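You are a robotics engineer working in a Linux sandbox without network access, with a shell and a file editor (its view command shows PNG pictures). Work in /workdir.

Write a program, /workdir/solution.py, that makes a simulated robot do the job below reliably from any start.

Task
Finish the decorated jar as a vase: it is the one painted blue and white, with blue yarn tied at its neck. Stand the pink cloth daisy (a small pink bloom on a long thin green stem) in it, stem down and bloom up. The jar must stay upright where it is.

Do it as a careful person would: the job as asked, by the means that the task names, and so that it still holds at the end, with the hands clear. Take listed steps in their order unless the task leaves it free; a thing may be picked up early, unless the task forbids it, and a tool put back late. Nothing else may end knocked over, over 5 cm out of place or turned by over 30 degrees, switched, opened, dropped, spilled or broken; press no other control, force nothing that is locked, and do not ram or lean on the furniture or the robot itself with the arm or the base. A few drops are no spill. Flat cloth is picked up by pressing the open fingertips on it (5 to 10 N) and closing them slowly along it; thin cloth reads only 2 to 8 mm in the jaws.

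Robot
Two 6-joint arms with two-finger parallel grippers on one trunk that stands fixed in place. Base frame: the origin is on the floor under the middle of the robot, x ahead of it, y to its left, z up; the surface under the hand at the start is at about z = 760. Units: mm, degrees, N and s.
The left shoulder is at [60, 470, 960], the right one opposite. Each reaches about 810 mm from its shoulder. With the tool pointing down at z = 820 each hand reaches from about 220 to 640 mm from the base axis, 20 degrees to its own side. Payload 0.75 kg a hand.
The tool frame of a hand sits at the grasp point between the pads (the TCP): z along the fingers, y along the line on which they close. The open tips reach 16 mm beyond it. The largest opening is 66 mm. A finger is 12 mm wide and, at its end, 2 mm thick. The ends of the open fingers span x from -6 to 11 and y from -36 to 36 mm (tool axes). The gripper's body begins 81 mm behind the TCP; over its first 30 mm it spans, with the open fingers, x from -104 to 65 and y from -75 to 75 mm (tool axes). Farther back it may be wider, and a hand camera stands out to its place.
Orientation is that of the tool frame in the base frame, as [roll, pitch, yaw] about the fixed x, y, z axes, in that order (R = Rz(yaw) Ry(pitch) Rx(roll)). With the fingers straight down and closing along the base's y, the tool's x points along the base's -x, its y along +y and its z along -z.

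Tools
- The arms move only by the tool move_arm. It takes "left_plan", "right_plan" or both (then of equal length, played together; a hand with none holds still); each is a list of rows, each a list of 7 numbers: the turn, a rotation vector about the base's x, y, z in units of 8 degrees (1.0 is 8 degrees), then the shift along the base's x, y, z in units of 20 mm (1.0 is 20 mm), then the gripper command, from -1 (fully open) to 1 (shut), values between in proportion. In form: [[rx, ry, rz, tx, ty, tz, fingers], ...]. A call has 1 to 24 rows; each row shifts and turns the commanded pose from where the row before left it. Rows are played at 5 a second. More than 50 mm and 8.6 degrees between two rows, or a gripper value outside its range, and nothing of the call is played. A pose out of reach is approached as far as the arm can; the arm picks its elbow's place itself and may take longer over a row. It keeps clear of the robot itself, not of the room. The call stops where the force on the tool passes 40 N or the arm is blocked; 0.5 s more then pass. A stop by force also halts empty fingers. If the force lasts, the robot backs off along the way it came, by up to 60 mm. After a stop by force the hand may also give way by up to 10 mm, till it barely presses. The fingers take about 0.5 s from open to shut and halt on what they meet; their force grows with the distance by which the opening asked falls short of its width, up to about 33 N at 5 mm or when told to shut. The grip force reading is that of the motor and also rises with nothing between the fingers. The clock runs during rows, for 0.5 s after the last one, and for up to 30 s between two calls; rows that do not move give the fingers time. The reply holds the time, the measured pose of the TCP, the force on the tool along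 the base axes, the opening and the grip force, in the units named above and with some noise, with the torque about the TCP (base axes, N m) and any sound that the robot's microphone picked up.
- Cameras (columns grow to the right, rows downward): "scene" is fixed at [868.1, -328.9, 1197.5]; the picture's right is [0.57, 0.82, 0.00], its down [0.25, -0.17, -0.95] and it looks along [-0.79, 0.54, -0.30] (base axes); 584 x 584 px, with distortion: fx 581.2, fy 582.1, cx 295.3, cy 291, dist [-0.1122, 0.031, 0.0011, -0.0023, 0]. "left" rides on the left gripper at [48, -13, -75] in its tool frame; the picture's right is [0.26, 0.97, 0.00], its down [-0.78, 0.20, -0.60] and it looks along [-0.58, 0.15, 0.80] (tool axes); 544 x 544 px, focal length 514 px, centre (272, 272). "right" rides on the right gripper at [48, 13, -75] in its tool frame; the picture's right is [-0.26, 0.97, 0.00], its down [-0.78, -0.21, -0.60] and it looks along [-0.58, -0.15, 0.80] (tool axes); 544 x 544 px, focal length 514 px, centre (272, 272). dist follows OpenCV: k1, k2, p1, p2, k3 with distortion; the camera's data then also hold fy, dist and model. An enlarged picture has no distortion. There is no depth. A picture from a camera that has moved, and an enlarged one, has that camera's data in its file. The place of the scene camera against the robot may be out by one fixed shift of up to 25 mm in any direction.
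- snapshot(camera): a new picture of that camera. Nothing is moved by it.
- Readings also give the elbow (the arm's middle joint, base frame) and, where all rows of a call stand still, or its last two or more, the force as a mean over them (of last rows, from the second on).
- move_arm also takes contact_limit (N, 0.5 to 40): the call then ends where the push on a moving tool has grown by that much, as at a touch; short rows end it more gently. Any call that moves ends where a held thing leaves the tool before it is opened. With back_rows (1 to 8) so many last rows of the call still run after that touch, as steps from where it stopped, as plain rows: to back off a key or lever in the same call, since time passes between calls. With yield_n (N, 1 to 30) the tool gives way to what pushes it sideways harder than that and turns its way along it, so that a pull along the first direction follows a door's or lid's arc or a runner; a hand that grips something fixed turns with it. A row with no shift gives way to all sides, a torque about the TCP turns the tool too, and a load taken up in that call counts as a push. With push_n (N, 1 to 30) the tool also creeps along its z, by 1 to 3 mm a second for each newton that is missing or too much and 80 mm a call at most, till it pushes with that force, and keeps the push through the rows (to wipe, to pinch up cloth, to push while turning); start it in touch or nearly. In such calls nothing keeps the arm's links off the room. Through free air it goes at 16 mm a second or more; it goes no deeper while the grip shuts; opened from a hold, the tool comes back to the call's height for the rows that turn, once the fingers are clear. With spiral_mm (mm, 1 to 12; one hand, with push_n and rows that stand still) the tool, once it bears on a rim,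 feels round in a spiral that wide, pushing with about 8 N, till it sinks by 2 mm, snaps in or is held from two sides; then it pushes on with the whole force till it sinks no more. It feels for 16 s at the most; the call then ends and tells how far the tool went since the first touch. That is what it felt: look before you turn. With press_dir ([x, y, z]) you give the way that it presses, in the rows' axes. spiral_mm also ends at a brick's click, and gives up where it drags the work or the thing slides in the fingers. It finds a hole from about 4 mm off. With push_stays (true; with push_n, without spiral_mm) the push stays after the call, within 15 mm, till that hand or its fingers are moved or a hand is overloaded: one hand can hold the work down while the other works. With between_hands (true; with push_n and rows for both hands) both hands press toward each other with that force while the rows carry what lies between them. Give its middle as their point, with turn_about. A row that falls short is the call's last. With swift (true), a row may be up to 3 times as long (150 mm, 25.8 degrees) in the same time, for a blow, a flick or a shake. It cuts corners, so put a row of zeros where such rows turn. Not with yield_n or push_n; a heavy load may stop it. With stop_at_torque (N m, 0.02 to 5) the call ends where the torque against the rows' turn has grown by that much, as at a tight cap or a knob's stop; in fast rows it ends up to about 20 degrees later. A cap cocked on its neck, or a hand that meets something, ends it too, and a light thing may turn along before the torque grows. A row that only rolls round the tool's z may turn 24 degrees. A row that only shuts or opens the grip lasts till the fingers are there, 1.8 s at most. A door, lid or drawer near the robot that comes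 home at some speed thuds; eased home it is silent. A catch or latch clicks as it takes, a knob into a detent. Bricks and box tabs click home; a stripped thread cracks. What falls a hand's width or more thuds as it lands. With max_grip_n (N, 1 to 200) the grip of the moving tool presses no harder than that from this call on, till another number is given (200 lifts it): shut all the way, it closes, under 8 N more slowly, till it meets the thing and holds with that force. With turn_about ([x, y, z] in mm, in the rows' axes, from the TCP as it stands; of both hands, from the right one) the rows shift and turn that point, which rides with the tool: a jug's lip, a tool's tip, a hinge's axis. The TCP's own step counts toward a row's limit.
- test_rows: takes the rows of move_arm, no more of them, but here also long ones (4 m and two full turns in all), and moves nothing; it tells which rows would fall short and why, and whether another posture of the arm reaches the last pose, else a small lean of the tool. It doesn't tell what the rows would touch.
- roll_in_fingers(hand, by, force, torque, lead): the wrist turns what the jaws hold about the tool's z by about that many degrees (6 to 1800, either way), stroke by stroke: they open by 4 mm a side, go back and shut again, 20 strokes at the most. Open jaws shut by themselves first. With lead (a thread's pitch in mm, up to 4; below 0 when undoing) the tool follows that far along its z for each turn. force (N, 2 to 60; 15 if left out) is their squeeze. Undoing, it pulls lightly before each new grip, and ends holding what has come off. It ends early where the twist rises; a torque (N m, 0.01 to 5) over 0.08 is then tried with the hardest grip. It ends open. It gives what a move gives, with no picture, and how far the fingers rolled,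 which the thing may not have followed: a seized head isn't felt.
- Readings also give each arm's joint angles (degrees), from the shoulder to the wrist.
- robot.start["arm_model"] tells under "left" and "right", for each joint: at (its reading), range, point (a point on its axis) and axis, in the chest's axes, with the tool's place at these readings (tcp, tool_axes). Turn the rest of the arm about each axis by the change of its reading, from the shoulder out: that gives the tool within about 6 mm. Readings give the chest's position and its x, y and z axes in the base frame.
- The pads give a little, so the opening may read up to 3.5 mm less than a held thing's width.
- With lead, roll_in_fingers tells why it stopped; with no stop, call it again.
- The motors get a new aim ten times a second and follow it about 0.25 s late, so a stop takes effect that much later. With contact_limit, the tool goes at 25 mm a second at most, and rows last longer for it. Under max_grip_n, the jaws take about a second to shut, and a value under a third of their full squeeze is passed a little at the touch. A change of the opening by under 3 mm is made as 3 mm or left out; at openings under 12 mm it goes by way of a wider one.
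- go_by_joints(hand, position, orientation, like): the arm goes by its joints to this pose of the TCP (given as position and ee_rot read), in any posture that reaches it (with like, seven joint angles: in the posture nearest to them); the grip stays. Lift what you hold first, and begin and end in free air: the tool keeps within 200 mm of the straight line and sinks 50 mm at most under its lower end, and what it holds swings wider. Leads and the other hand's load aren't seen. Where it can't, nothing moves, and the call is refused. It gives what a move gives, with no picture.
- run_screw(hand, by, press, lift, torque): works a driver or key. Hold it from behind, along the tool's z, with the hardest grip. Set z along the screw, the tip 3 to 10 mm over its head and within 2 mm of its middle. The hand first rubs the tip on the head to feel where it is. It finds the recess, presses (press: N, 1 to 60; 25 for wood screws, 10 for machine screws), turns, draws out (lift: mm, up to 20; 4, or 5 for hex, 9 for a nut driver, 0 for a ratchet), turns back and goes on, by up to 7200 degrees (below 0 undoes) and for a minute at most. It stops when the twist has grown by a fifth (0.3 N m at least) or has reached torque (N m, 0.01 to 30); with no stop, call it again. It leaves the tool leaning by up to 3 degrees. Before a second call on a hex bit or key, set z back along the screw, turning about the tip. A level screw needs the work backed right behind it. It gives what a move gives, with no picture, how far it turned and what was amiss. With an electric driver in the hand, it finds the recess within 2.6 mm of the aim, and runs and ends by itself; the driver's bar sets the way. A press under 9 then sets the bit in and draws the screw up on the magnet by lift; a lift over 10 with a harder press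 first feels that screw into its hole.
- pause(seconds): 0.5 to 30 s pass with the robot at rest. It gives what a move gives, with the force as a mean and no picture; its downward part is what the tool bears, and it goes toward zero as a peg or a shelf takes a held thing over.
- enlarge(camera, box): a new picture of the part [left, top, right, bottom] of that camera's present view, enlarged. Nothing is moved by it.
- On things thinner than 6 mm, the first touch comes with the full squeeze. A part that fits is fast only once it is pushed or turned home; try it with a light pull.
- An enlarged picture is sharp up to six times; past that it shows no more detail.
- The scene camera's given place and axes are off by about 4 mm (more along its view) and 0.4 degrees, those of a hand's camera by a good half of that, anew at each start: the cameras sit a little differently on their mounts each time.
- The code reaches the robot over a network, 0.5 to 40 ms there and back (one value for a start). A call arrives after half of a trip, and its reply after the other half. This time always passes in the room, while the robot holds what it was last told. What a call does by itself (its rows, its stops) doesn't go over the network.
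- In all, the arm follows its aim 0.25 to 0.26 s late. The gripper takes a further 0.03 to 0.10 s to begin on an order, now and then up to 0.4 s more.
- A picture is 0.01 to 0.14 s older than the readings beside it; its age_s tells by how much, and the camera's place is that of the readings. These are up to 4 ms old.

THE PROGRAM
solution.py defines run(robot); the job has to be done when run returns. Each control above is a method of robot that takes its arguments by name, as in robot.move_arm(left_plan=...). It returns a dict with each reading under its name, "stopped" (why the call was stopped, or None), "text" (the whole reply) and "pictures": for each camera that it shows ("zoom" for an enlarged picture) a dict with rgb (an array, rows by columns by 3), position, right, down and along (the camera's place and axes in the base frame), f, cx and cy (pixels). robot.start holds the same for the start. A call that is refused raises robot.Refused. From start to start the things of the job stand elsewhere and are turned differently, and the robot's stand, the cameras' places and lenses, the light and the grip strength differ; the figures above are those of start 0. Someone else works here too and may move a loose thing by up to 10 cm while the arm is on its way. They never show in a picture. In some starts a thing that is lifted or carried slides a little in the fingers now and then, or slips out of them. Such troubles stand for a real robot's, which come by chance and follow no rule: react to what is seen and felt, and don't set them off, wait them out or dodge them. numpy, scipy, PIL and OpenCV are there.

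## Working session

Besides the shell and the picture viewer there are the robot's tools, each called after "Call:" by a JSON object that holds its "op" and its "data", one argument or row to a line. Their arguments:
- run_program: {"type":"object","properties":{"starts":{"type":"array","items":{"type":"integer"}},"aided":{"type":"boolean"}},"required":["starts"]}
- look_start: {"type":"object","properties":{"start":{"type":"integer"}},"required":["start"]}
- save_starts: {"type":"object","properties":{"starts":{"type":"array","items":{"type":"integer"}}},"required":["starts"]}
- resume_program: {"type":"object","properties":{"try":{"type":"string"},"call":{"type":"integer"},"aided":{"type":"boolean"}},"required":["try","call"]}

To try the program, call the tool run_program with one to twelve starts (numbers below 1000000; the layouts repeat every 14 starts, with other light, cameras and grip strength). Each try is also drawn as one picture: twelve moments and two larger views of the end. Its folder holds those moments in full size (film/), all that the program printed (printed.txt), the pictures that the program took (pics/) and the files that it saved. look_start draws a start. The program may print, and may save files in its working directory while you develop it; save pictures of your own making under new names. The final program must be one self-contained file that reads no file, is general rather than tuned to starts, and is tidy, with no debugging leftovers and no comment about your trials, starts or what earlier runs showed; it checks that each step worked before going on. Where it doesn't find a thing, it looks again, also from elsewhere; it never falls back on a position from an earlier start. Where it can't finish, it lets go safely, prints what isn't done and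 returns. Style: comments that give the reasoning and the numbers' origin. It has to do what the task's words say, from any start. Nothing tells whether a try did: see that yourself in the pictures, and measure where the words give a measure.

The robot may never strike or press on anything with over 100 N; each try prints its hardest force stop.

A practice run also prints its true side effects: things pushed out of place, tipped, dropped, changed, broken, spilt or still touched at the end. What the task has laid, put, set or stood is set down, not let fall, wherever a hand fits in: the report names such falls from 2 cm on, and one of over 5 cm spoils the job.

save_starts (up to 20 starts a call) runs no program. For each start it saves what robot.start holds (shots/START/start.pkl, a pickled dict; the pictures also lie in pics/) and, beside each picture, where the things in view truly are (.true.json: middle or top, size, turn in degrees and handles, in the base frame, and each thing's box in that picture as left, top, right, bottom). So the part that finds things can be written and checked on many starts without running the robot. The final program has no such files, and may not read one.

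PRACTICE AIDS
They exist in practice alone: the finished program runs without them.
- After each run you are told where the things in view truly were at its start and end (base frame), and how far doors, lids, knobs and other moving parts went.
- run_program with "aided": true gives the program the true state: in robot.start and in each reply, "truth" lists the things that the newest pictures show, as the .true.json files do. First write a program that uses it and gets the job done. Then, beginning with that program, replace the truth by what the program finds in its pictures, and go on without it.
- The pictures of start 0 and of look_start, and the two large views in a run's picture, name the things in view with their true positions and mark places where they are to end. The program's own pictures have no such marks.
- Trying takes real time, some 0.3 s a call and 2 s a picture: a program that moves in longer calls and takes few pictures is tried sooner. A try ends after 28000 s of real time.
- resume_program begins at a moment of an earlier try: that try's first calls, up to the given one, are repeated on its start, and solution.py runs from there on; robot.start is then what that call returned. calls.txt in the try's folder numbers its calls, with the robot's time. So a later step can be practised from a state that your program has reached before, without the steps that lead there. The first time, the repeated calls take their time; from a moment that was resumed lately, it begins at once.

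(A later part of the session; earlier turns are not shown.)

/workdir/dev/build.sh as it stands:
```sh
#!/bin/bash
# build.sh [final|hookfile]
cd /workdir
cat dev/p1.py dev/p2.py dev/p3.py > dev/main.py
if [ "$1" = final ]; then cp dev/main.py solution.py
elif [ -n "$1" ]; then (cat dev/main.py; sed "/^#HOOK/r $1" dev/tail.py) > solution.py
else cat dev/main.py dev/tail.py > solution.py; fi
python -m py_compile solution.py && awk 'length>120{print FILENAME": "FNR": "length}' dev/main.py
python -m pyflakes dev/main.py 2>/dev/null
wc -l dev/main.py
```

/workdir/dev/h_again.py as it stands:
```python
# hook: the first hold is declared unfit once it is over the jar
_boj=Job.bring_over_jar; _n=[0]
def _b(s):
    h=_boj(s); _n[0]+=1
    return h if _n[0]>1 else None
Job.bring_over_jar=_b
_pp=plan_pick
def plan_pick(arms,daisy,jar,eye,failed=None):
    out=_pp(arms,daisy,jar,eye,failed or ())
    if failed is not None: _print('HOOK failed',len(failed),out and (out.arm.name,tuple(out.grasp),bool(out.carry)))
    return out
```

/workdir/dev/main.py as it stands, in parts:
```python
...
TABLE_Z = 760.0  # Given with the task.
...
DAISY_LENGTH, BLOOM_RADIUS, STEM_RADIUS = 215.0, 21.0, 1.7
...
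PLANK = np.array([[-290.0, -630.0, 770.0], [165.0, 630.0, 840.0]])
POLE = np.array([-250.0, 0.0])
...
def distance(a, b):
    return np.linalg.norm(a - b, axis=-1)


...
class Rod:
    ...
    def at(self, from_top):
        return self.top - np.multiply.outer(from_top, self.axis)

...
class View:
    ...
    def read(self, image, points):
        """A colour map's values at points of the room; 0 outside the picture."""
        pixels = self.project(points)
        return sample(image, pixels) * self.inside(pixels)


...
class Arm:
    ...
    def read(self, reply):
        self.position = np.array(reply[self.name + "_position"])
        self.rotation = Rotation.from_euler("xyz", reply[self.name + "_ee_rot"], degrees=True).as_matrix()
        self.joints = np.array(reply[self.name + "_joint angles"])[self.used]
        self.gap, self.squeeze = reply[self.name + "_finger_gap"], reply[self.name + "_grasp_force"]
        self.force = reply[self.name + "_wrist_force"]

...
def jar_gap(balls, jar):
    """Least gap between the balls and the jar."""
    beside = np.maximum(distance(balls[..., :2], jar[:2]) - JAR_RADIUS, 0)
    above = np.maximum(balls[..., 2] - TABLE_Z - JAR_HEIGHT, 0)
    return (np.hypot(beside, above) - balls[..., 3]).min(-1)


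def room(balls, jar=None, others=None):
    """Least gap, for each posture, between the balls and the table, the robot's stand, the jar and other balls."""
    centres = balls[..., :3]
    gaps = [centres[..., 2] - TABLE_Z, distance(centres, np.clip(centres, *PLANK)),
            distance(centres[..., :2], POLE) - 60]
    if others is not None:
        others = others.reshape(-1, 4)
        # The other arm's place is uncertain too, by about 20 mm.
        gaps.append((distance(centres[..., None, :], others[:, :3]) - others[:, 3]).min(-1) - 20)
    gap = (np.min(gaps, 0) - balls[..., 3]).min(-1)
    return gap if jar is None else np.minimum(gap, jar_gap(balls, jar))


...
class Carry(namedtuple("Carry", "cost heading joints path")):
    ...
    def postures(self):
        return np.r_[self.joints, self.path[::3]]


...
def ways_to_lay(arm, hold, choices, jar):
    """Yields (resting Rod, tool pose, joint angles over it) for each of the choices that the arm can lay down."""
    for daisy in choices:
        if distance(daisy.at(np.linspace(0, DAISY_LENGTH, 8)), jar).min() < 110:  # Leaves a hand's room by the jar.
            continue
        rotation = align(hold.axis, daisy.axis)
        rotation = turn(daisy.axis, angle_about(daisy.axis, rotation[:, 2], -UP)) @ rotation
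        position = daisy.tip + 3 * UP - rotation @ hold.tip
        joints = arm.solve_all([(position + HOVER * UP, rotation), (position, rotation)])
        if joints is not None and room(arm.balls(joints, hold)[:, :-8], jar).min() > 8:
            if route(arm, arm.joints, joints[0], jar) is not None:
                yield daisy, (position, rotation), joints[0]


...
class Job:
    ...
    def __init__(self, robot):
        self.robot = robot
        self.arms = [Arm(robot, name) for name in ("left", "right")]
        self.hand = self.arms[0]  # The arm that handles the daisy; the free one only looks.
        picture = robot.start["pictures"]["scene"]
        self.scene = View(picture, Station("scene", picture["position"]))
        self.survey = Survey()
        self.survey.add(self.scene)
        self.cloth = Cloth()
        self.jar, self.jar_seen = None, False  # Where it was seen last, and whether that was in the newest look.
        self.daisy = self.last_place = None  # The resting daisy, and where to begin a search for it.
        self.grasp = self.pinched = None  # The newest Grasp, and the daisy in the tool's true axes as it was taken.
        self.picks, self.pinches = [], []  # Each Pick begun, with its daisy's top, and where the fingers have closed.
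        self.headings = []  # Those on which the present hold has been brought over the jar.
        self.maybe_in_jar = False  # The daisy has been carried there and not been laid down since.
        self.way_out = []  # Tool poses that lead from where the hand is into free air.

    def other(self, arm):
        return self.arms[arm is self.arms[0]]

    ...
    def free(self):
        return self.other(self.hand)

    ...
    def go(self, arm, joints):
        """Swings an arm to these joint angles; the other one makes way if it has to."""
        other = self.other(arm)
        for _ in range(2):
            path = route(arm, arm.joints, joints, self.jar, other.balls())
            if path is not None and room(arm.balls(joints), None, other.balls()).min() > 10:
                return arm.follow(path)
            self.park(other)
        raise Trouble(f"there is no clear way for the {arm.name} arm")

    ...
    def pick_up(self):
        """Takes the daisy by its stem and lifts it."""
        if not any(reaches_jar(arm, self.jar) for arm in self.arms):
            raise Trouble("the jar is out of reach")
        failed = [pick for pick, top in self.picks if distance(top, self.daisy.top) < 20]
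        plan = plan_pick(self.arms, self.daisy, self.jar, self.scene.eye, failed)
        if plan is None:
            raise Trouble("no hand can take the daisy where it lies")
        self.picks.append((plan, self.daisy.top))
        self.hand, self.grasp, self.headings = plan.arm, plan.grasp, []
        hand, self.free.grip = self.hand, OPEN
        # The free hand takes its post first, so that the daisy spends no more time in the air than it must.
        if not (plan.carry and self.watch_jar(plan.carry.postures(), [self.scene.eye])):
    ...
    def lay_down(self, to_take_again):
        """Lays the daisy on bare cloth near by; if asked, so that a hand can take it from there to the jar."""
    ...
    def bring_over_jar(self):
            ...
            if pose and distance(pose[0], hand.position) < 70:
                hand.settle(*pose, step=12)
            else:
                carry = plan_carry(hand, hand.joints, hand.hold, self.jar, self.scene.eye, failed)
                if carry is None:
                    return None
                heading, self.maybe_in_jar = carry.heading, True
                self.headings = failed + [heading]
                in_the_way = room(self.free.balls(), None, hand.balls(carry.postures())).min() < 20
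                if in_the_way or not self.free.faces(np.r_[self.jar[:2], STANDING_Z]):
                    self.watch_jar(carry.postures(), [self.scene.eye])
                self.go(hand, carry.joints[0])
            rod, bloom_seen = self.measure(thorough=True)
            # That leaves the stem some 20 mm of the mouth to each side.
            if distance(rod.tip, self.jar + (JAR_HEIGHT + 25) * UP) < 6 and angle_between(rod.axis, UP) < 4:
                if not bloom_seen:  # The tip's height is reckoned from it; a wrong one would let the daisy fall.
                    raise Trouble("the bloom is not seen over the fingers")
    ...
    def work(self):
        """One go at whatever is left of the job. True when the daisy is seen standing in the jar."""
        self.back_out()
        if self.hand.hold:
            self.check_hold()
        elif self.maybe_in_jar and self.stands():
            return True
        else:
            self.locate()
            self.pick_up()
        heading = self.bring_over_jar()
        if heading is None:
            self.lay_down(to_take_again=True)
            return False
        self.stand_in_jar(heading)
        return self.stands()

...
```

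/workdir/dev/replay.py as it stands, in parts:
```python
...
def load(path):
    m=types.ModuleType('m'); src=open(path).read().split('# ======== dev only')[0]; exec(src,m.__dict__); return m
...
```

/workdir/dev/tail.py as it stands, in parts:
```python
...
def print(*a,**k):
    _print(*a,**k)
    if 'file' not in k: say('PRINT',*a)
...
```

```bash
cd /workdir && cp dev/p3_v5.bak dev/p3.py && cp dev/p2.py dev/p2_v5.bak && python3 - <<'EOF'
def sub(p,old,new):
    s=open(p).read(); assert s.count(old)==1,(old,s.count(old)); open(p,'w').write(s.replace(old,new))
p='dev/p2.py'
sub(p,'''def room(balls, jar=None, others=None):
    """Least gap, for each posture, between the balls and the table, the robot's stand, the jar and other balls."""
    centres = balls[..., :3]
    gaps = [centres[..., 2] - TABLE_Z, distance(centres, np.clip(centres, *PLANK)),
            distance(centres[..., :2], POLE) - 60]
    if others is not None:
        others = others.reshape(-1, 4)
        # The other arm's place is uncertain too, by about 20 mm.
        gaps.append((distance(centres[..., None, :], others[:, :3]) - others[:, 3]).min(-1) - 20)
    gap = (np.min(gaps, 0) - balls[..., 3]).min(-1)
    return gap if jar is None else np.minimum(gap, jar_gap(balls, jar))
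''','''def arm_gap(balls, others):
    """Least gap between the balls and those of the other arm, whose place is uncertain too, by about 20 mm."""
    others = others.reshape(-1, 4)
    return (distance(balls[..., None, :3], others[:, :3]) - balls[..., 3:] - others[:, 3]).min((-2, -1)) - 20


def room(balls, jar=None, others=None):
    """Least gap, for each posture, between the balls and the table, the robot's stand, the jar and other balls."""
    centres = balls[..., :3]
    fixed = centres[..., 2] - TABLE_Z, distance(centres, np.clip(centres, *PLANK)), distance(centres[..., :2], POLE) - 60
    gap = (np.min(fixed, 0) - balls[..., 3]).min(-1)
    if others is not None:
        gap = np.minimum(gap, arm_gap(balls, others))
    return gap if jar is None else np.minimum(gap, jar_gap(balls, jar))
'''.replace('''    fixed = centres[..., 2] - TABLE_Z, distance(centres, np.clip(centres, *PLANK)), distance(centres[..., :2], POLE) - 60
''','''    fixed = [centres[..., 2] - TABLE_Z, distance(centres, np.clip(centres, *PLANK)),
             distance(centres[..., :2], POLE) - 60]
'''))
sub(p,'''        if distance(daisy.at(np.linspace(0, DAISY_LENGTH, 8)), jar).min() < 110:  # Leaves a hand's room by the jar.
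            continue
''','''        # Leaves a hand's room by the jar, and a hand's error by the robot's plank.
        points = daisy.at(np.linspace(0, DAISY_LENGTH, 8))
        if distance(points, jar).min() < 110 or distance(points, np.clip(points, *PLANK)).min() < 45:
            continue
''')
p='dev/p3.py'
sub(p,'room(arm.balls(joints), None, other.balls()).min() > 10','arm_gap(arm.balls(joints), other.balls()).min() > 10')
sub(p,'room(self.free.balls(), None, hand.balls(carry.postures())).min() < 20','arm_gap(self.free.balls(), hand.balls(carry.postures())).min() < 20')
sub(p,'''        self.headings = []  # Those''','''        self.unfit = []  # Picks that ended with the daisy laid down again.
        self.headings = []  # Those''')
sub(p,'failed = [pick for pick, top in self.picks if','failed = self.unfit + [pick for pick, top in self.picks if')
sub(p,'''            self.lay_down(to_take_again=True)
''','''            self.lay_down(to_take_again=True)
            self.unfit.append(self.picks.pop()[0])
''')
EOF
dev/build.sh dev/h_again.py; diff dev/main_v5.py dev/main.py
python3 - <<'EOF'
import sys,numpy as np
sys.path.insert(0,'/workdir/dev')
from replay import load
a=load('/workdir/dev/main_v5.py'); b=load('/workdir/dev/main.py')
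rng=np.random.default_rng(0)
balls=np.dstack([rng.uniform([0,-500,800],[600,500,1300],(7,24,3)),rng.uniform(5,40,(7,24))]); o=np.dstack([rng.uniform([0,-500,800],[600,500,1300],(2,24,3)),rng.uniform(5,40,(2,24))])
jar=np.array([400,0,760.])
print(np.abs(a.room(balls,jar,o)-b.room(balls,jar,o)).max(),np.abs(a.room(balls,None,o[0])-b.room(balls,None,o[0])).max(),np.abs(a.room(balls)-b.room(balls)).max())
EOF
```

```text
1484 dev/main.py
784a785,790
> def arm_gap(balls, others):
>     """Least gap between the balls and those of the other arm, whose place is uncertain too, by about 20 mm."""
>     others = others.reshape(-1, 4)
>     return (distance(balls[..., None, :3], others[:, :3]) - balls[..., 3:] - others[:, 3]).min((-2, -1)) - 20
> 
> 
788,789c794,796
<     gaps = [centres[..., 2] - TABLE_Z, distance(centres, np.clip(centres, *PLANK)),
<             distance(centres[..., :2], POLE) - 60]
---
>     fixed = [centres[..., 2] - TABLE_Z, distance(centres, np.clip(centres, *PLANK)),
>              distance(centres[..., :2], POLE) - 60]
>     gap = (np.min(fixed, 0) - balls[..., 3]).min(-1)
791,794c798
<         others = others.reshape(-1, 4)
<         # The other arm's place is uncertain too, by about 20 mm.
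<         gaps.append((distance(centres[..., None, :], others[:, :3]) - others[:, 3]).min(-1) - 20)
<     gap = (np.min(gaps, 0) - balls[..., 3]).min(-1)
---
>         gap = np.minimum(gap, arm_gap(balls, others))
0.0 0.0 0.0Traceback (most recent call last):
  File "<stdin>", line 33, in <module>
  File "<stdin>", line 2, in sub
AssertionError: ("        if distance(daisy.at(np.linspace(0, DAISY_LENGTH, 8)), jar).min() < 110:  # Leaves a hand's room by the jar.\n            continue\n", 0)
```

Call:
{"op": "run_program", "data": {
  "starts": [2,16,30,44,1,15,8,9,10,11,12,13],
  "aided": true
}}

```text
start 2: the program ran to its end; ended at 141 s after 154 calls; force stops 0; side effects: none; picture: runs/058_start2/film.png
truly, at the start (base frame, mm): cloth daisy middle [216.0, -702.0, 781.0], turned -162.0 degrees; leaf-patterned jar middle [34.0, -927.0, 827.0], turned 44.0 degrees
truly, at the end (base frame, mm): cloth daisy middle [49.0, -924.0, 864.0], turned -45.0 degrees; leaf-patterned jar middle [34.0, -927.0, 827.0], turned 44.0 degrees; length of yarn middle [27.0, -1088.0, 767.0]
truly, parts that move: banding wheel head turns from 0 (shut) to 360 (open) degrees: -0 at the start, -0 to -0 on the way, -0 at the end
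HOOK failed 0 ('right', (32, -1, 5, 0), True)
HOOK failed 0 ('right', (32, -1, 5, 10), True)
The daisy stands in the jar.
cpu 19

start 16: the program ran to its end; ended at 144 s after 164 calls; force stops 0; side effects: none; picture: runs/058_start16/film.png
truly, at the start (base frame, mm): cloth daisy middle [216.0, -702.0, 781.0], turned -162.0 degrees; leaf-patterned jar middle [34.0, -927.0, 827.0], turned 44.0 degrees
truly, at the end (base frame, mm): cloth daisy middle [16.0, -941.0, 860.0], turned -137.0 degrees; leaf-patterned jar middle [34.0, -927.0, 827.0], turned 44.0 degrees; length of yarn middle [27.0, -1088.0, 767.0]; banding wheel head middle [420.0, -1030.0, 814.0], turned to -0.0 degrees (shut 0.0, open 360.0); banding wheel middle [420.0, -1030.0, 781.0], turned -180.0 degrees
truly, parts that move: banding wheel head turns from 0 (shut) to 360 (open) degrees: -0 at the start, -0 to -0 on the way, -0 at the end; white tea light button slides from 0 (shut) to 2 (open) mm: -0 at the start, -0 to -0 on the way, -0 at the end
HOOK failed 0 ('right', (32, -1, 5, 0), True)
Trouble: the daisy is no longer where it was seen
HOOK failed 0 ('right', (32, -1, 5, 0), True)
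HOOK failed 0 ('right', (32, -1, -5, 10), True)
The daisy stands in the jar.
cpu 19

start 30: the program ran to its end; ended at 154 s after 172 calls; force stops 0; side effects: none; picture: runs/058_start30/film.png
truly, at the start (base frame, mm): cloth daisy middle [216.0, -702.0, 781.0], turned -162.0 degrees; leaf-patterned jar middle [34.0, -927.0, 827.0], turned 44.0 degrees
truly, at the end (base frame, mm): cloth daisy middle [13.0, -932.0, 858.0], turned -164.0 degrees; leaf-patterned jar middle [34.0, -927.0, 827.0], turned 44.0 degrees; length of yarn middle [26.0, -1088.0, 767.0]; banding wheel head middle [420.0, -1030.0, 814.0], turned to -0.0 degrees (shut 0.0, open 360.0); banding wheel middle [420.0, -1030.0, 781.0], turned 180.0 degrees; blue paint pot lid middle [345.0, -1205.0, 818.0], turned -170.0 degrees
truly, parts that move: banding wheel head turns from 0 (shut) to 360 (open) degrees: -0 at the start, -0 to -0 on the way, -0 at the end
HOOK failed 0 ('right', (32, -1, 5, 0), True)
Trouble: the daisy is no longer where it was seen
HOOK failed 0 ('right', (32, -1, 5, 0), True)
HOOK failed 0 ('right', (32, -1, 5, 10), True)
The daisy stands in the jar.
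cpu 29

start 44: the program ran to its end; ended at 216 s after 229 calls; force stops 0; side effects: none; picture: runs/058_start44/film.png
truly, at the start (base frame, mm): cloth daisy middle [216.0, -702.0, 781.0], turned -162.0 degrees; leaf-patterned jar middle [34.0, -927.0, 827.0], turned 44.0 degrees
truly, at the end (base frame, mm): cloth daisy middle [17.0, -942.0, 859.0], turned -148.0 degrees; leaf-patterned jar middle [34.0, -927.0, 827.0], turned 44.0 degrees; length of yarn middle [26.0, -1088.0, 767.0]; banding wheel head middle [420.0, -1030.0, 814.0], turned to -0.0 degrees (shut 0.0, open 360.0); banding wheel middle [420.0, -1030.0, 781.0], turned 180.0 degrees; blue paint pot lid middle [345.0, -1205.0, 818.0], turned -170.0 degrees
truly, parts that move: banding wheel head turns from 0 (shut) to 360 (open) degrees: -0 at the start, -0 to -0 on the way, -0 at the end
HOOK failed 0 ('right', (32, -1, 15, 0), True)
Trouble: the daisy is no longer where it was seen
HOOK failed 0 ('right', (32, -1, 5, 0), True)
HOOK failed 0 ('right', (32, -1, 5, 0), True)
Trouble: the right arm stopped in row 14 (right hand): the held thing left the tool; the commanded pose is now the measured one
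Trouble: the daisy has left the fingers
HOOK failed 0 ('right', (32, -1, 5, 0), True)
The daisy stands in the jar.
cpu 24

start 1: the program ran to its end; ended at 129 s after 145 calls; force stops 0; side effects: none; picture: runs/058_start1/film.png
truly, at the start (base frame, mm): cloth daisy middle [404.0, 233.0, 781.0], turned -93.0 degrees; leaf-patterned jar middle [536.0, -87.0, 827.0], turned 67.0 degrees; banding wheel head middle [630.0, 320.0, 814.0], turned to -0.0 degrees (shut 0.0, open 360.0)
truly, at the end (base frame, mm): cloth daisy middle [550.0, -96.0, 862.0], turned -86.0 degrees; leaf-patterned jar middle [536.0, -87.0, 827.0], turned 67.0 degrees; length of yarn middle [592.0, -238.0, 767.0]; banding wheel head middle [630.0, 320.0, 814.0], turned to -0.0 degrees (shut 0.0, open 360.0); banding wheel middle [630.0, 320.0, 781.0], turned -90.0 degrees
truly, parts that move: banding wheel head turns from 0 (shut) to 360 (open) degrees: -0 at the start, -0 to -0 on the way, -0 at the end; white tea light button slides from 0 (shut) to 2 (open) mm: -0 at the start, -0 to -0 on the way, -0 at the end
HOOK failed 0 ('left', (32, -1, -5, 0), True)
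HOOK failed 0 ('left', (32, -1, -15, 0), True)
The daisy stands in the jar.
cpu 15

start 15: the program ran to its end; ended at 144 s after 162 calls; force stops 0; side effects: none; picture: runs/058_start15/film.png
truly, at the start (base frame, mm): cloth daisy middle [405.0, 232.0, 781.0], turned -93.0 degrees; leaf-patterned jar middle [536.0, -87.0, 827.0], turned 67.0 degrees; banding wheel head middle [630.0, 320.0, 814.0], turned to -0.0 degrees (shut 0.0, open 360.0)
truly, at the end (base frame, mm): cloth daisy middle [534.0, -87.0, 868.0], turned -75.0 degrees; leaf-patterned jar middle [536.0, -87.0, 827.0], turned 67.0 degrees; length of yarn middle [592.0, -238.0, 767.0]; banding wheel head middle [630.0, 320.0, 814.0], turned to -0.0 degrees (shut 0.0, open 360.0); banding wheel middle [630.0, 320.0, 781.0], turned -90.0 degrees
truly, parts that move: banding wheel head turns from 0 (shut) to 360 (open) degrees: -0 at the start, -0 to -0 on the way, -0 at the end; white tea light button slides from 0 (shut) to 2 (open) mm: -0 at the start, -0 to -0 on the way, -0 at the end
HOOK failed 0 ('left', (32, -1, -5, 0), True)
Trouble: the daisy is no longer where it was seen
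HOOK failed 0 ('left', (32, -1, -5, 0), True)
HOOK failed 0 ('left', (32, -1, -5, 0), True)
The daisy stands in the jar.
cpu 18

start 8: the program ran to its end; ended at 135 s after 154 calls; force stops 0; side effects: none; picture: runs/058_start8/film.png
truly, at the start (base frame, mm): cloth daisy middle [459.0, 78.0, 781.0], turned 7.0 degrees; leaf-patterned jar middle [489.0, -51.0, 827.0], turned 152.0 degrees
truly, at the end (base frame, mm): cloth daisy middle [486.0, -53.0, 869.0], turned -97.0 degrees; leaf-patterned jar middle [489.0, -51.0, 827.0], turned 152.0 degrees; length of yarn middle [618.0, -169.0, 768.0]
truly, parts that move: banding wheel head turns from 0 (shut) to 360 (open) degrees: -0 at the start, -0 to -0 on the way, -0 at the end
HOOK failed 0 ('left', (32, -1, -5, -10), True)
HOOK failed 0 ('left', (32, -1, 5, 0), True)
The daisy stands in the jar.
cpu 15

start 9: the program ran to its end; ended at 162 s after 183 calls; force stops 0; side effects: none; picture: runs/058_start9/film.png
truly, at the start (base frame, mm): cloth daisy middle [333.0, 88.0, 781.0], turned -72.0 degrees; leaf-patterned jar middle [460.0, -29.0, 827.0], turned -79.0 degrees; length of yarn middle [328.0, 66.0, 764.0]
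truly, at the end (base frame, mm): cloth daisy middle [470.0, -47.0, 859.0], turned -57.0 degrees; leaf-patterned jar middle [460.0, -29.0, 827.0], turned -79.0 degrees; length of yarn middle [328.0, 66.0, 764.0]; banding wheel head middle [630.0, 320.0, 814.0], turned to -0.0 degrees (shut 0.0, open 360.0); banding wheel middle [630.0, 320.0, 781.0], turned -90.0 degrees
truly, parts that move: banding wheel head turns from 0 (shut) to 360 (open) degrees: -0 at the start, -0 to -0 on the way, -0 at the end
HOOK failed 0 ('left', (32, -1, -5, 10), True)
HOOK failed 1 ('left', (32, -1, -5, 10), True)
The daisy stands in the jar.
cpu 23

start 10: the program ran to its end; ended at 133 s after 153 calls; force stops 0; side effects: none; picture: runs/058_start10/film.png
truly, at the start (base frame, mm): cloth daisy middle [370.0, 247.0, 781.0], turned -93.0 degrees; leaf-patterned jar middle [472.0, -84.0, 827.0], turned -82.0 degrees; length of yarn middle [358.0, 28.0, 710.0]
truly, at the end (base frame, mm): cloth daisy middle [476.0, -83.0, 869.0], turned -78.0 degrees; leaf-patterned jar middle [472.0, -84.0, 827.0], turned -82.0 degrees; length of yarn middle [357.0, 28.0, 710.0]
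truly, parts that move: banding wheel head turns from 0 (shut) to 360 (open) degrees: -0 at the start, -0 to -0 on the way, -0 at the end
HOOK failed 0 ('left', (32, -1, 5, 0), True)
HOOK failed 0 ('left', (32, -1, 5, 10), True)
The daisy stands in the jar.
cpu 17

start 11: the program ran to its end; ended at 129 s after 140 calls; force stops 0; side effects: none; picture: runs/058_start11/film.png
truly, at the start (base frame, mm): cloth daisy middle [443.0, 162.0, 781.0], turned -106.0 degrees; leaf-patterned jar middle [503.0, -88.0, 827.0], turned -121.0 degrees; length of yarn middle [468.0, 69.0, 762.0]
truly, at the end (base frame, mm): cloth daisy middle [499.0, -90.0, 868.0], turned -73.0 degrees; leaf-patterned jar middle [503.0, -88.0, 827.0], turned -121.0 degrees; length of yarn middle [468.0, 69.0, 762.0]; banding wheel head middle [680.0, 270.0, 814.0], turned to -0.0 degrees (shut 0.0, open 360.0); banding wheel middle [680.0, 270.0, 781.0], turned -90.0 degrees
truly, parts that move: banding wheel head turns from 0 (shut) to 360 (open) degrees: -0 at the start, -0 to -0 on the way, -0 at the end
HOOK failed 0 ('left', (32, -1, 5, 0), True)
HOOK failed 0 ('left', (32, -1, -5, 0), True)
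The daisy stands in the jar.
cpu 15

start 12: the program ran to its end; ended at 177 s after 191 calls; force stops 0; side effects: none; picture: runs/058_start12/film.png
truly, at the start (base frame, mm): cloth daisy middle [361.0, 141.0, 775.0], turned -168.0 degrees; leaf-patterned jar middle [468.0, -86.0, 827.0], turned -109.0 degrees; length of yarn middle [401.0, 55.0, 732.0]
truly, at the end (base frame, mm): cloth daisy middle [490.0, -90.0, 859.0], turned -4.0 degrees; leaf-patterned jar middle [468.0, -86.0, 827.0], turned -109.0 degrees; length of yarn middle [402.0, 53.0, 733.0]
truly, parts that move: banding wheel head turns from 0 (shut) to 360 (open) degrees: -0 at the start, -0 to -0 on the way, -0 at the end
HOOK failed 0 ('left', (32, -1, 5, 0), True)
HOOK failed 0 ('right', (32, -1, 5, 10), True)
Trouble: the jar is in the hand's way
HOOK failed 0 ('right', (32, -1, 5, 20), True)
The daisy stands in the jar.
cpu 20

start 13: the program ran to its end; ended at 144 s after 159 calls; force stops 0; side effects: none; picture: runs/058_start13/film.png
truly, at the start (base frame, mm): cloth daisy middle [427.0, -12.0, 781.0], turned 146.0 degrees; leaf-patterned jar middle [479.0, -318.0, 827.0], turned 106.0 degrees; length of yarn middle [618.0, -401.0, 767.0]; banding wheel head middle [630.0, 120.0, 814.0], turned to -0.0 degrees (shut 0.0, open 360.0)
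truly, at the end (base frame, mm): cloth daisy middle [473.0, -329.0, 867.0], turned -32.0 degrees; leaf-patterned jar middle [479.0, -318.0, 827.0], turned 106.0 degrees; length of yarn middle [618.0, -401.0, 767.0]
truly, parts that move: banding wheel head turns from 0 (shut) to 360 (open) degrees: -0 at the start, -0 to -0 on the way, -0 at the end
HOOK failed 0 ('right', (32, -1, 5, -10), True)
HOOK failed 0 ('right', (32, -1, 5, -10), True)
The daisy stands in the jar.
cpu 17
```

```bash
cd /workdir && grep -n "def ways_to_lay" dev/p?.py && python3 - <<'EOF'
import glob
def sub(old,new):
    hits=[p for p in ('dev/p1.py','dev/p2.py','dev/p3.py') if old in open(p).read()]
    assert len(hits)==1,(old,hits)
    s=open(hits[0]).read(); assert s.count(old)==1; open(hits[0],'w').write(s.replace(old,new))
sub('''        if distance(daisy.at(np.linspace(0, DAISY_LENGTH, 8)), jar).min() < 110:  # Leaves a hand's room by the jar.
            continue
''','''        # Leaves a hand's room by the jar, and a hand's error by the robot's plank.
        points = daisy.at(np.linspace(0, DAISY_LENGTH, 8))
        if distance(points, jar).min() < 110 or distance(points, np.clip(points, *PLANK)).min() < 45:
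            continue
''')
sub('room(arm.balls(joints), None, other.balls()).min() > 10','arm_gap(arm.balls(joints), other.balls()).min() > 10')
sub('room(self.free.balls(), None, hand.balls(carry.postures())).min() < 20','arm_gap(self.free.balls(), hand.balls(carry.postures())).min() < 20')
sub('''        self.headings = []  # Those''','''        self.unfit = []  # Picks that ended with the daisy laid down again.
        self.headings = []  # Those''')
sub('failed = [pick for pick, top in self.picks if','failed = self.unfit + [pick for pick, top in self.picks if')
sub('''            self.lay_down(to_take_again=True)
''','''            self.lay_down(to_take_again=True)
            self.unfit.append(self.picks.pop()[0])
''')
print('edits applied')
EOF
dev/build.sh dev/h_again.py; diff dev/main_v5.py dev/main.py
```

```text
dev/p3.py:1:def ways_to_lay(arm, hold, choices, jar):
edits applied
1488 dev/main.py
784a785,790
> def arm_gap(balls, others):
>     """Least gap between the balls and those of the other arm, whose place is uncertain too, by about 20 mm."""
>     others = others.reshape(-1, 4)
>     return (distance(balls[..., None, :3], others[:, :3]) - balls[..., 3:] - others[:, 3]).min((-2, -1)) - 20
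> 
> 
788,789c794,796
<     gaps = [centres[..., 2] - TABLE_Z, distance(centres, np.clip(centres, *PLANK)),
<             distance(centres[..., :2], POLE) - 60]
---
>     fixed = [centres[..., 2] - TABLE_Z, distance(centres, np.clip(centres, *PLANK)),
>              distance(centres[..., :2], POLE) - 60]
>     gap = (np.min(fixed, 0) - balls[..., 3]).min(-1)
791,794c798
<         others = others.reshape(-1, 4)
<         # The other arm's place is uncertain too, by about 20 mm.
<         gaps.append((distance(centres[..., None, :], others[:, :3]) - others[:, 3]).min(-1) - 20)
<     gap = (np.min(gaps, 0) - balls[..., 3]).min(-1)
---
>         gap = np.minimum(gap, arm_gap(balls, others))
994c998,1000
<         if distance(daisy.at(np.linspace(0, DAISY_LENGTH, 8)), jar).min() < 110:  # Leaves a hand's room by the jar.
---
>         # Leaves a hand's room by the jar, and a hand's error by the robot's plank.
>         points = daisy.at(np.linspace(0, DAISY_LENGTH, 8))
>         if distance(points, jar).min() < 110 or distance(points, np.clip(points, *PLANK)).min() < 45:
1022a1029
>         self.unfit = []  # Picks that ended with the daisy laid down again.
1045c1052
<             if path is not None and room(arm.balls(joints), None, other.balls()).min() > 10:
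---
>             if path is not None and arm_gap(arm.balls(joints), other.balls()).min() > 10:
1237c1244
<         failed = [pick for pick, top in self.picks if distance(top, self.daisy.top) < 20]
---
>         failed = self.unfit + [pick for pick, top in self.picks if distance(top, self.daisy.top) < 20]
1400c1407
<                 in_the_way = room(self.free.balls(), None, hand.balls(carry.postures())).min() < 20
---
>                 in_the_way = arm_gap(self.free.balls(), hand.balls(carry.postures())).min() < 20
1451a1459
>             self.unfit.append(self.picks.pop()[0])
```

Call:
{"op": "run_program", "data": {
  "starts": [2,58,72,86,100,1,29,43,0,12,26,6],
  "aided": true
}}

```text
start 2: the program ran to its end; ended at 137 s after 143 calls; force stops 0; side effects: none; picture: runs/059_start2/film.png
truly, at the start (base frame, mm): cloth daisy middle [216.0, -702.0, 781.0], turned -162.0 degrees; leaf-patterned jar middle [34.0, -927.0, 827.0], turned 44.0 degrees
truly, at the end (base frame, mm): cloth daisy middle [23.0, -916.0, 866.0], turned -152.0 degrees; leaf-patterned jar middle [34.0, -927.0, 827.0], turned 44.0 degrees; length of yarn middle [27.0, -1088.0, 767.0]; banding wheel head middle [420.0, -1030.0, 814.0], turned to -0.0 degrees (shut 0.0, open 360.0); banding wheel middle [420.0, -1030.0, 781.0], turned -180.0 degrees; blue paint pot lid middle [345.0, -1205.0, 818.0], turned -170.0 degrees
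truly, parts that move: banding wheel head turns from 0 (shut) to 360 (open) degrees: -0 at the start, -0 to -0 on the way, -0 at the end
HOOK failed 0 ('right', (32, -1, 5, 0), True)
HOOK failed 1 ('right', (32, -1, 5, 0), True)
The daisy stands in the jar.
cpu 24

start 58: the program ran to its end; ended at 147 s after 155 calls; force stops 0; side effects: none; picture: runs/059_start58/film.png
truly, at the start (base frame, mm): cloth daisy middle [216.0, -702.0, 781.0], turned -162.0 degrees; leaf-patterned jar middle [34.0, -927.0, 827.0], turned 44.0 degrees
truly, at the end (base frame, mm): cloth daisy middle [31.0, -922.0, 868.0], turned -167.0 degrees; leaf-patterned jar middle [34.0, -927.0, 827.0], turned 44.0 degrees; length of yarn middle [26.0, -1088.0, 767.0]; banding wheel head middle [420.0, -1030.0, 814.0], turned to -0.0 degrees (shut 0.0, open 360.0); banding wheel middle [420.0, -1030.0, 781.0], turned 180.0 degrees
truly, parts that move: banding wheel head turns from 0 (shut) to 360 (open) degrees: -0 at the start, -0 to -0 on the way, -0 at the end
HOOK failed 0 ('right', (32, -1, 5, 0), True)
Trouble: the daisy is no longer where it was seen
HOOK failed 0 ('right', (32, -1, 5, 0), True)
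HOOK failed 1 ('right', (32, -1, -5, 0), True)
The daisy stands in the jar.
cpu 31

start 72: the program ran to its end; ended at 147 s after 149 calls; force stops 0; side effects: none; picture: runs/059_start72/film.png
truly, at the start (base frame, mm): cloth daisy middle [216.0, -702.0, 781.0], turned -162.0 degrees; leaf-patterned jar middle [34.0, -927.0, 827.0], turned 44.0 degrees
truly, at the end (base frame, mm): cloth daisy middle [53.0, -929.0, 858.0], turned -4.0 degrees; leaf-patterned jar middle [34.0, -927.0, 827.0], turned 44.0 degrees
truly, parts that move: banding wheel head turns from 0 (shut) to 360 (open) degrees: -0 at the start, -0 to -0 on the way, -0 at the end
HOOK failed 0 ('right', (32, -1, 5, 0), True)
HOOK failed 1 ('right', (32, -1, 5, 0), True)
The daisy stands in the jar.
cpu 23

start 86: the program ran to its end; ended at 158 s after 151 calls; force stops 0; side effects: none; picture: runs/059_start86/film.png
truly, at the start (base frame, mm): cloth daisy middle [216.0, -702.0, 781.0], turned -162.0 degrees; leaf-patterned jar middle [34.0, -927.0, 827.0], turned 44.0 degrees
truly, at the end (base frame, mm): cloth daisy middle [26.0, -943.0, 863.0], turned -168.0 degrees; leaf-patterned jar middle [34.0, -927.0, 827.0], turned 44.0 degrees; length of yarn middle [27.0, -1088.0, 767.0]; banding wheel head middle [420.0, -1030.0, 814.0], turned to -0.0 degrees (shut 0.0, open 360.0); banding wheel middle [420.0, -1030.0, 781.0], turned -180.0 degrees; blue paint pot lid middle [345.0, -1205.0, 818.0], turned -170.0 degrees
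truly, parts that move: banding wheel head turns from 0 (shut) to 360 (open) degrees: -0 at the start, -0 to -0 on the way, -0 at the end; yellow tea light button slides from 0 (shut) to 2 (open) mm: -0 at the start, -0 to -0 on the way, -0 at the end; white tea light button slides from 0 (shut) to 2 (open) mm: -0 at the start, -0 to -0 on the way, -0 at the end; pink tea light button slides from 0 (shut) to 2 (open) mm: -0 at the start, -0 to -0 on the way, -0 at the end; leaf punch lever turns from 0 (shut) to 14 (open) degrees: -0 at the start, -0 to -0 on the way, -0 at the end
HOOK failed 0 ('right', (32, -1, 5, 0), True)
HOOK failed 1 ('right', (32, -1, 15, -10), True)
The daisy stands in the jar.
cpu 27

start 100: the program ran to its end; ended at 142 s after 148 calls; force stops 0; side effects: none; picture: runs/059_start100/film.png
truly, at the start (base frame, mm): cloth daisy middle [216.0, -702.0, 781.0], turned -162.0 degrees; leaf-patterned jar middle [34.0, -927.0, 827.0], turned 44.0 degrees
truly, at the end (base frame, mm): cloth daisy middle [32.0, -930.0, 869.0], turned -22.0 degrees; leaf-patterned jar middle [34.0, -927.0, 827.0], turned 44.0 degrees; length of yarn middle [27.0, -1088.0, 767.0]
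truly, parts that move: banding wheel head turns from 0 (shut) to 360 (open) degrees: -0 at the start, -0 to -0 on the way, -0 at the end; yellow tea light button slides from 0 (shut) to 2 (open) mm: -0 at the start, -0 to -0 on the way, -0 at the end; white tea light button slides from 0 (shut) to 2 (open) mm: -0 at the start, -0 to -0 on the way, -0 at the end
HOOK failed 0 ('right', (32, -1, 5, 0), True)
HOOK failed 1 ('right', (32, -1, 5, 0), True)
The daisy stands in the jar.
cpu 22

start 1: the program ran to its end; ended at 158 s after 171 calls; force stops 0; side effects: none; picture: runs/059_start1/film.png
truly, at the start (base frame, mm): cloth daisy middle [404.0, 233.0, 781.0], turned -93.0 degrees; leaf-patterned jar middle [536.0, -87.0, 827.0], turned 67.0 degrees; banding wheel head middle [630.0, 320.0, 814.0], turned to -0.0 degrees (shut 0.0, open 360.0)
truly, at the end (base frame, mm): cloth daisy middle [537.0, -86.0, 869.0], turned -45.0 degrees; leaf-patterned jar middle [536.0, -87.0, 827.0], turned 67.0 degrees; length of yarn middle [592.0, -238.0, 767.0]
truly, parts that move: banding wheel head turns from 0 (shut) to 360 (open) degrees: -0 at the start, -0 to -0 on the way, -0 at the end; white tea light button slides from 0 (shut) to 2 (open) mm: -0 at the start, -0 to -0 on the way, -0 at the end
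HOOK failed 0 ('left', (32, -1, -5, 0), True)
Trouble: the daisy is no longer where it was seen
HOOK failed 0 ('left', (32, -1, -5, 0), True)
HOOK failed 1 ('left', (32, -1, -15, 0), True)
The daisy stands in the jar.
cpu 26

start 29: the program ran to its end; ended at 155 s after 173 calls; force stops 0; side effects: none; picture: runs/059_start29/film.png
truly, at the start (base frame, mm): cloth daisy middle [404.0, 233.0, 781.0], turned -93.0 degrees; leaf-patterned jar middle [536.0, -87.0, 827.0], turned 67.0 degrees; banding wheel head middle [630.0, 320.0, 814.0], turned to -0.0 degrees (shut 0.0, open 360.0)
truly, at the end (base frame, mm): cloth daisy middle [548.0, -95.0, 863.0], turned -85.0 degrees; leaf-patterned jar middle [536.0, -87.0, 827.0], turned 67.0 degrees; length of yarn middle [592.0, -238.0, 767.0]; banding wheel head middle [630.0, 320.0, 814.0], turned to -0.0 degrees (shut 0.0, open 360.0)
truly, parts that move: banding wheel head turns from 0 (shut) to 360 (open) degrees: -0 at the start, -0 to -0 on the way, -0 at the end; white tea light button slides from 0 (shut) to 2 (open) mm: -0 at the start, -0 to -0 on the way, -0 at the end
HOOK failed 0 ('left', (32, -1, -5, 0), True)
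Trouble: the daisy is no longer where it was seen
HOOK failed 0 ('left', (32, -1, -5, 0), True)
HOOK failed 1 ('left', (32, -1, -15, 0), True)
The daisy stands in the jar.
cpu 27

start 43: the program ran to its end; ended at 132 s after 138 calls; force stops 0; side effects: none; picture: runs/059_start43/film.png
truly, at the start (base frame, mm): cloth daisy middle [404.0, 233.0, 781.0], turned -93.0 degrees; leaf-patterned jar middle [536.0, -87.0, 827.0], turned 67.0 degrees
truly, at the end (base frame, mm): cloth daisy middle [534.0, -89.0, 868.0], turned -45.0 degrees; leaf-patterned jar middle [536.0, -87.0, 827.0], turned 67.0 degrees; length of yarn middle [592.0, -238.0, 767.0]; banding wheel head middle [630.0, 320.0, 814.0], turned to -0.0 degrees (shut 0.0, open 360.0)
truly, parts that move: banding wheel head turns from 0 (shut) to 360 (open) degrees: -0 at the start, -0 to -0 on the way, -0 at the end; white tea light button slides from 0 (shut) to 2 (open) mm: -0 at the start, -0 to -0 on the way, -0 at the end
HOOK failed 0 ('left', (32, -1, -5, 0), True)
HOOK failed 1 ('left', (32, -1, -5, 0), True)
The daisy stands in the jar.
cpu 21

start 0: the program ran to its end; ended at 146 s after 140 calls; force stops 0; side effects: none; picture: runs/059_start0/film.png
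truly, at the start (base frame, mm): cloth daisy middle [455.0, 115.0, 781.0], turned 91.0 degrees; leaf-patterned jar middle [405.0, -64.0, 827.0], turned -32.0 degrees; banding wheel head middle [630.0, 320.0, 814.0], turned to -0.0 degrees (shut 0.0, open 360.0); square glass jar middle [565.0, 495.0, 822.0], turned -90.0 degrees; banding wheel middle [630.0, 320.0, 781.0], turned -90.0 degrees
truly, at the end (base frame, mm): cloth daisy middle [401.0, -83.0, 858.0], turned -86.0 degrees; leaf-patterned jar middle [405.0, -64.0, 827.0], turned -32.0 degrees; banding wheel head middle [630.0, 320.0, 814.0], turned to -0.0 degrees (shut 0.0, open 360.0)
truly, parts that move: banding wheel head turns from 0 (shut) to 360 (open) degrees: -0 at the start, -0 to -0 on the way, -0 at the end
HOOK failed 0 ('left', (32, -1, 5, 0), True)
HOOK failed 1 ('left', (32, 1, 5, 10), True)
The daisy stands in the jar.
cpu 18

start 12: the program ran to its end; ended at 142 s after 161 calls; force stops 0; side effects: none; picture: runs/059_start12/film.png
truly, at the start (base frame, mm): cloth daisy middle [361.0, 141.0, 775.0], turned -168.0 degrees; leaf-patterned jar middle [468.0, -86.0, 827.0], turned -109.0 degrees; length of yarn middle [401.0, 55.0, 732.0]
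truly, at the end (base frame, mm): cloth daisy middle [471.0, -86.0, 869.0], turned -85.0 degrees; leaf-patterned jar middle [468.0, -86.0, 827.0], turned -109.0 degrees; length of yarn middle [401.0, 54.0, 732.0]
truly, parts that move: banding wheel head turns from 0 (shut) to 360 (open) degrees: -0 at the start, -0 to -0 on the way, -0 at the end
HOOK failed 0 ('left', (32, -1, 5, 0), True)
HOOK failed 1 ('left', (32, -1, 5, 10), True)
The daisy stands in the jar.
cpu 21

start 26: the program ran to its end; ended at 401 s after 405 calls; force stops 0; side effects: daisy on the floor; daisy was dropped, not set down; picture: runs/059_start26/film.png
truly, at the start (base frame, mm): cloth daisy middle [361.0, 141.0, 775.0], turned -168.0 degrees; leaf-patterned jar middle [468.0, -86.0, 827.0], turned -109.0 degrees; length of yarn middle [401.0, 55.0, 732.0]
truly, at the end (base frame, mm): leaf-patterned jar middle [468.0, -86.0, 827.0], turned -109.0 degrees; square glass jar middle [615.0, 445.0, 822.0], turned -90.0 degrees; paint brush middle [652.0, 546.0, 765.0], turned -2.0 degrees; paint brush middle [657.0, 586.0, 765.0], turned 0.0 degrees; paint brush middle [664.0, 628.0, 765.0], turned 2.0 degrees; rinsing glass middle [780.0, 445.0, 815.0], turned -90.0 degrees; banding wheel head middle [680.0, 270.0, 814.0], turned to -0.0 degrees (shut 0.0, open 360.0); wooden plaque middle [835.0, 590.0, 766.0], turned -86.0 degrees; banding wheel middle [680.0, 270.0, 781.0], turned -90.0 degrees
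truly, parts that move: banding wheel head turns from 0 (shut) to 360 (open) degrees: -0 at the start, -0 to -0 on the way, -0 at the end
HOOK failed 0 ('left', (32, -1, 5, 0), True)
Trouble: the left arm stopped in row 9 (left hand): the held thing left the tool; the commanded pose is now the measured one
Trouble: the daisy has left the fingers
Trouble: the daisy was not found
Trouble: the daisy was not found
Trouble: the daisy was not found
Trouble: the daisy was not found
Trouble: the daisy was not found
Not done: the daisy was not seen standing in the jar.
cpu 106

start 6: the program ran to its end; ended at 226 s after 243 calls; force stops 0; side effects: none; picture: runs/059_start6/film.png
truly, at the start (base frame, mm): cloth daisy middle [498.0, 105.0, 781.0], turned 75.0 degrees; leaf-patterned jar middle [458.0, -85.0, 827.0], turned 63.0 degrees
truly, at the end (base frame, mm): cloth daisy middle [459.0, -84.0, 868.0], turned -77.0 degrees; leaf-patterned jar middle [458.0, -85.0, 827.0], turned 63.0 degrees; length of yarn middle [488.0, -241.0, 708.0]
truly, parts that move: banding wheel head turns from 0 (shut) to 360 (open) degrees: -0 at the start, -0 to -0 on the way, -0 at the end
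HOOK failed 0 ('left', (32, -1, 5, 0), True)
HOOK failed 1 ('left', (32, -1, 5, 10), True)
Trouble: the daisy has left the fingers
HOOK failed 2 ('left', (32, 1, 5, 10), True)
The daisy stands in the jar.
cpu 34
```

```bash
cd /workdir && grep -v "bloom\|traces" runs/059_start26/say.txt | sed -n '/fingers 1.0/,$p' | cut -c1-240 | head -24; sed -n 1,80p runs/059_start26/calls.txt | cut -c1-160 | tail -36; cat dev/e_land.py
```

```text
[37 38s] fingers 1.0 gap 1.5 at [276.8 118.7 777.9] 
[38 41s] STOPPED stopped in row 9 (left hand): the held thing left the tool; the commanded pose is now the measured one 
[38 41s] PRINT Trouble: the left arm stopped in row 9 (left hand): the held thing left the tool; the commanded pose is now the measured one 
[38 41s] holds False gap 0.0 calls 0 
[38 41s] PRINT Trouble: the daisy has left the fingers 
[42 42s] look [('s', 514, ([  0.1,  -0.2,   0.4,   3.9,  -1.9, -12.9])), ('l', 0, ([ 0.8, -3.8, -4.1,  0.1, -1.5,  1.3])), ('r', 254, ([ 0. ,  0.3, -1.1, -3. , -1.2, -4.5]))] jar [465.1 -85.3 760. ] 
[42 42s] spot None 
[43 47s] aim right True [ 74.   23.9  56.    1.9 105.5  -1.9] 
[47 48s] look [('s', 663, ([  0.1,  -0.2,   0.4,   4.2,  -1.3, -13.2])), ('l', 0, ([-0., -0., -0., -0., -0.,  0.])), ('r', 234, ([-0.4,  0.8, -1. , -3.4, -4.3, -1.7]))] jar [466.7 -84.1 760. ] 
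[47 48s] spot None 
[48 52s] aim right True [51.8 12.9 75.4  2.8 98.8 14.2] 
[52 53s] look [('s', 837, ([  0.1,  -0.2,   0.4,   4.1,  -1.3, -13.1])), ('l', 0, ([ 0.,  0.,  0.,  0., -0., -0.])), ('r', 285, ([-0. ,  0.8, -1.1, -4.2, -0.6, -0.3]))] jar [465.7 -86.  760. ] 
[52 53s] spot None 
[53 57s] aim right True [ 97.7  17.6  64.5   4.3 100.9  33.7] 
[57 58s] look [('s', 959, ([  0.1,  -0.2,   0.4,   4. ,  -1.3, -13.1])), ('l', 0, ([ 0., -0.,  0.,  0., -0., -0.])), ('r', 218, ([-0.8,  0.4, -1. , -3.5, -4.5, -2.3]))] jar [465.7 -85.2 760. ] 
[57 58s] spot None 
[58 63s] aim right True [ 63.9  27.9  48.4   1.   98.5 -17. ] 
[62 64s] look [('s', 1058, ([  0.1,  -0.2,   0.4,   4. ,  -1.3, -13.2])), ('l', 0, ([-0., -0., -0., -0.,  0., -0.])), ('r', 247, ([-0.3,  1.1, -1. , -3.5, -3.8, -1.8]))] jar [467.1 -84.  760. ] 
[63 64s]    resting right 0 [[650.2 538.5 778.6]  [746.6 729.9 760.8]] 
[63 64s] spot None 
[64 67s] aim right True [ 61.1  29.5  46.3  -1.1 103.1   9.6] 
[68 68s] look [('s', 1153, ([  0.1,  -0.2,   0.4,   4. ,  -1.3, -13.2])), ('l', 0, ([-0.,  0.,  0.,  0., -0.,  0.])), ('r', 258, ([-0.1,  0.9, -1. , -4.3, -1.5, -1.7]))] jar [466.1 -84.3 760. ] 
[69 68s]    resting right 0 [[571.  544.2 778.1]  [396.1 668.  760.3]] 
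[70 68s]    resting right 0 [[652.  516.7 779.4]  [462.5 616.5 761.6]] 
45 47.8 s snapshot
46 47.8 s snapshot
47 47.9 s snapshot
48 51.6 s move_arm
49 52.6 s pause
50 52.6 s snapshot
51 52.6 s snapshot
52 52.7 s snapshot
53 57.4 s move_arm
54 58.4 s pause
55 58.4 s snapshot
56 58.5 s snapshot
57 58.6 s snapshot
58 62.6 s move_arm
59 63.6 s pause
60 63.6 s snapshot
61 63.6 s snapshot
62 63.8 s snapshot
63 64.7 s enlarge
64 67.4 s move_arm
65 68.4 s pause
66 68.4 s snapshot
67 68.5 s snapshot
68 68.6 s snapshot
69 69.7 s enlarge
70 69.8 s enlarge
71 73.4 s move_arm
72 74.4 s pause
73 74.4 s snapshot
74 74.5 s snapshot
75 74.8 s snapshot
76 80.6 s move_arm
77 81.6 s pause
78 81.6 s snapshot
79 81.6 s snapshot
80 81.9 s snapshot
# where would a daisy that slips during the carry land, and can it be taken there?
import sys,pickle,numpy as np,time,itertools
sys.path.insert(0,'dev')
from replay import load
from collections import Counter
np.set_printoptions(precision=0,suppress=True,linewidth=200)
m=load(sys.argv[3] if len(sys.argv)>3 else 'dev/main.py')
class R: pass
log=pickle.load(open('runs/021_start322/log.pkl','rb')); r=R(); r.start=log[0][2]
arms=[m.Arm(r,n) for n in('left','right')]
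eye=np.array(r.start['pictures']['scene']['position'])
rng=np.random.default_rng(int(sys.argv[1])); out=Counter()
L=[(455,115,91,405,-64),(405,232,-93,536,-87),(216,-702,-162,34,-927),(390,196,-137,545,79),(406,242,-35,411,-44),(377,164,-150,488,-59),(498,105,75,458,-85),(419,75,98,443,-114),(459,78,7,489,-51),(333,88,-72,460,-29),(370,247,-93,472,-84),(443,162,-106,503,-88),(361,141,-168,468,-87),(427,-12,146,479,-318)]
def takeable(d,jar):
    for arm,g in itertools.product(arms,m.GRASPS):
        position,rotation=m.grasp_pose(d,g)
        if np.linalg.norm(arm.to_wrist(position,rotation))>600: continue
        j=arm.solve_all((m.approach(position,rotation,m.HOVER),(position,rotation),(position+m.HOVER*m.UP,rotation)))
        if j is not None and m.room(arm.balls(j)[:,:12+len(m.HAND_BALLS)],jar).min()>4: return True
    return False
for n,(x,y,h,jx,jy) in enumerate(L):
    jar=np.array([jx,jy,760.]); d=m.Rod.resting(np.r_[(np.array([x,y,0])+107*m.level(h))[:2],m.LYING_Z],h)
    p=m.plan_pick(arms,d,jar,eye); hold=d.held_by(*m.grasp_pose(d,p.grasp))
    chain,rot=p.arm.forward(p.carry.path); rods=[hold.placed(c,r_) for c,r_ in zip(chain[:,6],rot)]
    tips=np.array([r_.tip for r_ in rods]); tops=np.array([r_.top for r_ in rods])
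    far=lambda P:np.min([m.distance(P[:,:2],a.shoulder[:2]) for a in arms],0)
    bad=0;N=int(sys.argv[2])
    for k in range(N):
        r_=rods[rng.integers(len(rods))]
        tip=np.r_[r_.tip[:2]+rng.normal(0,30,2),760]
        dirn=m.flat(r_.axis*[1,1,0]*3+np.r_[rng.normal(0,1,2),0])
        dd=m.Rod.resting(np.r_[(tip+214*dirn)[:2],m.LYING_Z],np.degrees(np.arctan2(dirn[1],dirn[0])))
        if m.distance(dd.at(np.linspace(0,215,12))[:,:2],jar[:2]).min()<47: out['on jar']+=1; continue
        ok=takeable(dd,jar); out[ok]+=1; bad+=not ok
    print(n,p.arm.name,tuple(p.grasp),p.carry.heading,'rows',len(rods),'max tip far',round(far(tips).max()),'top far',round(far(tops).max()),'jar far',round(far(jar[None])[0]),'x',round(tips[:,0].min()),round(tips[:,0].max()),'max tip z',round(tips[:,2].max()-760),'bad',bad,'/',N,flush=True)
print(out)
```

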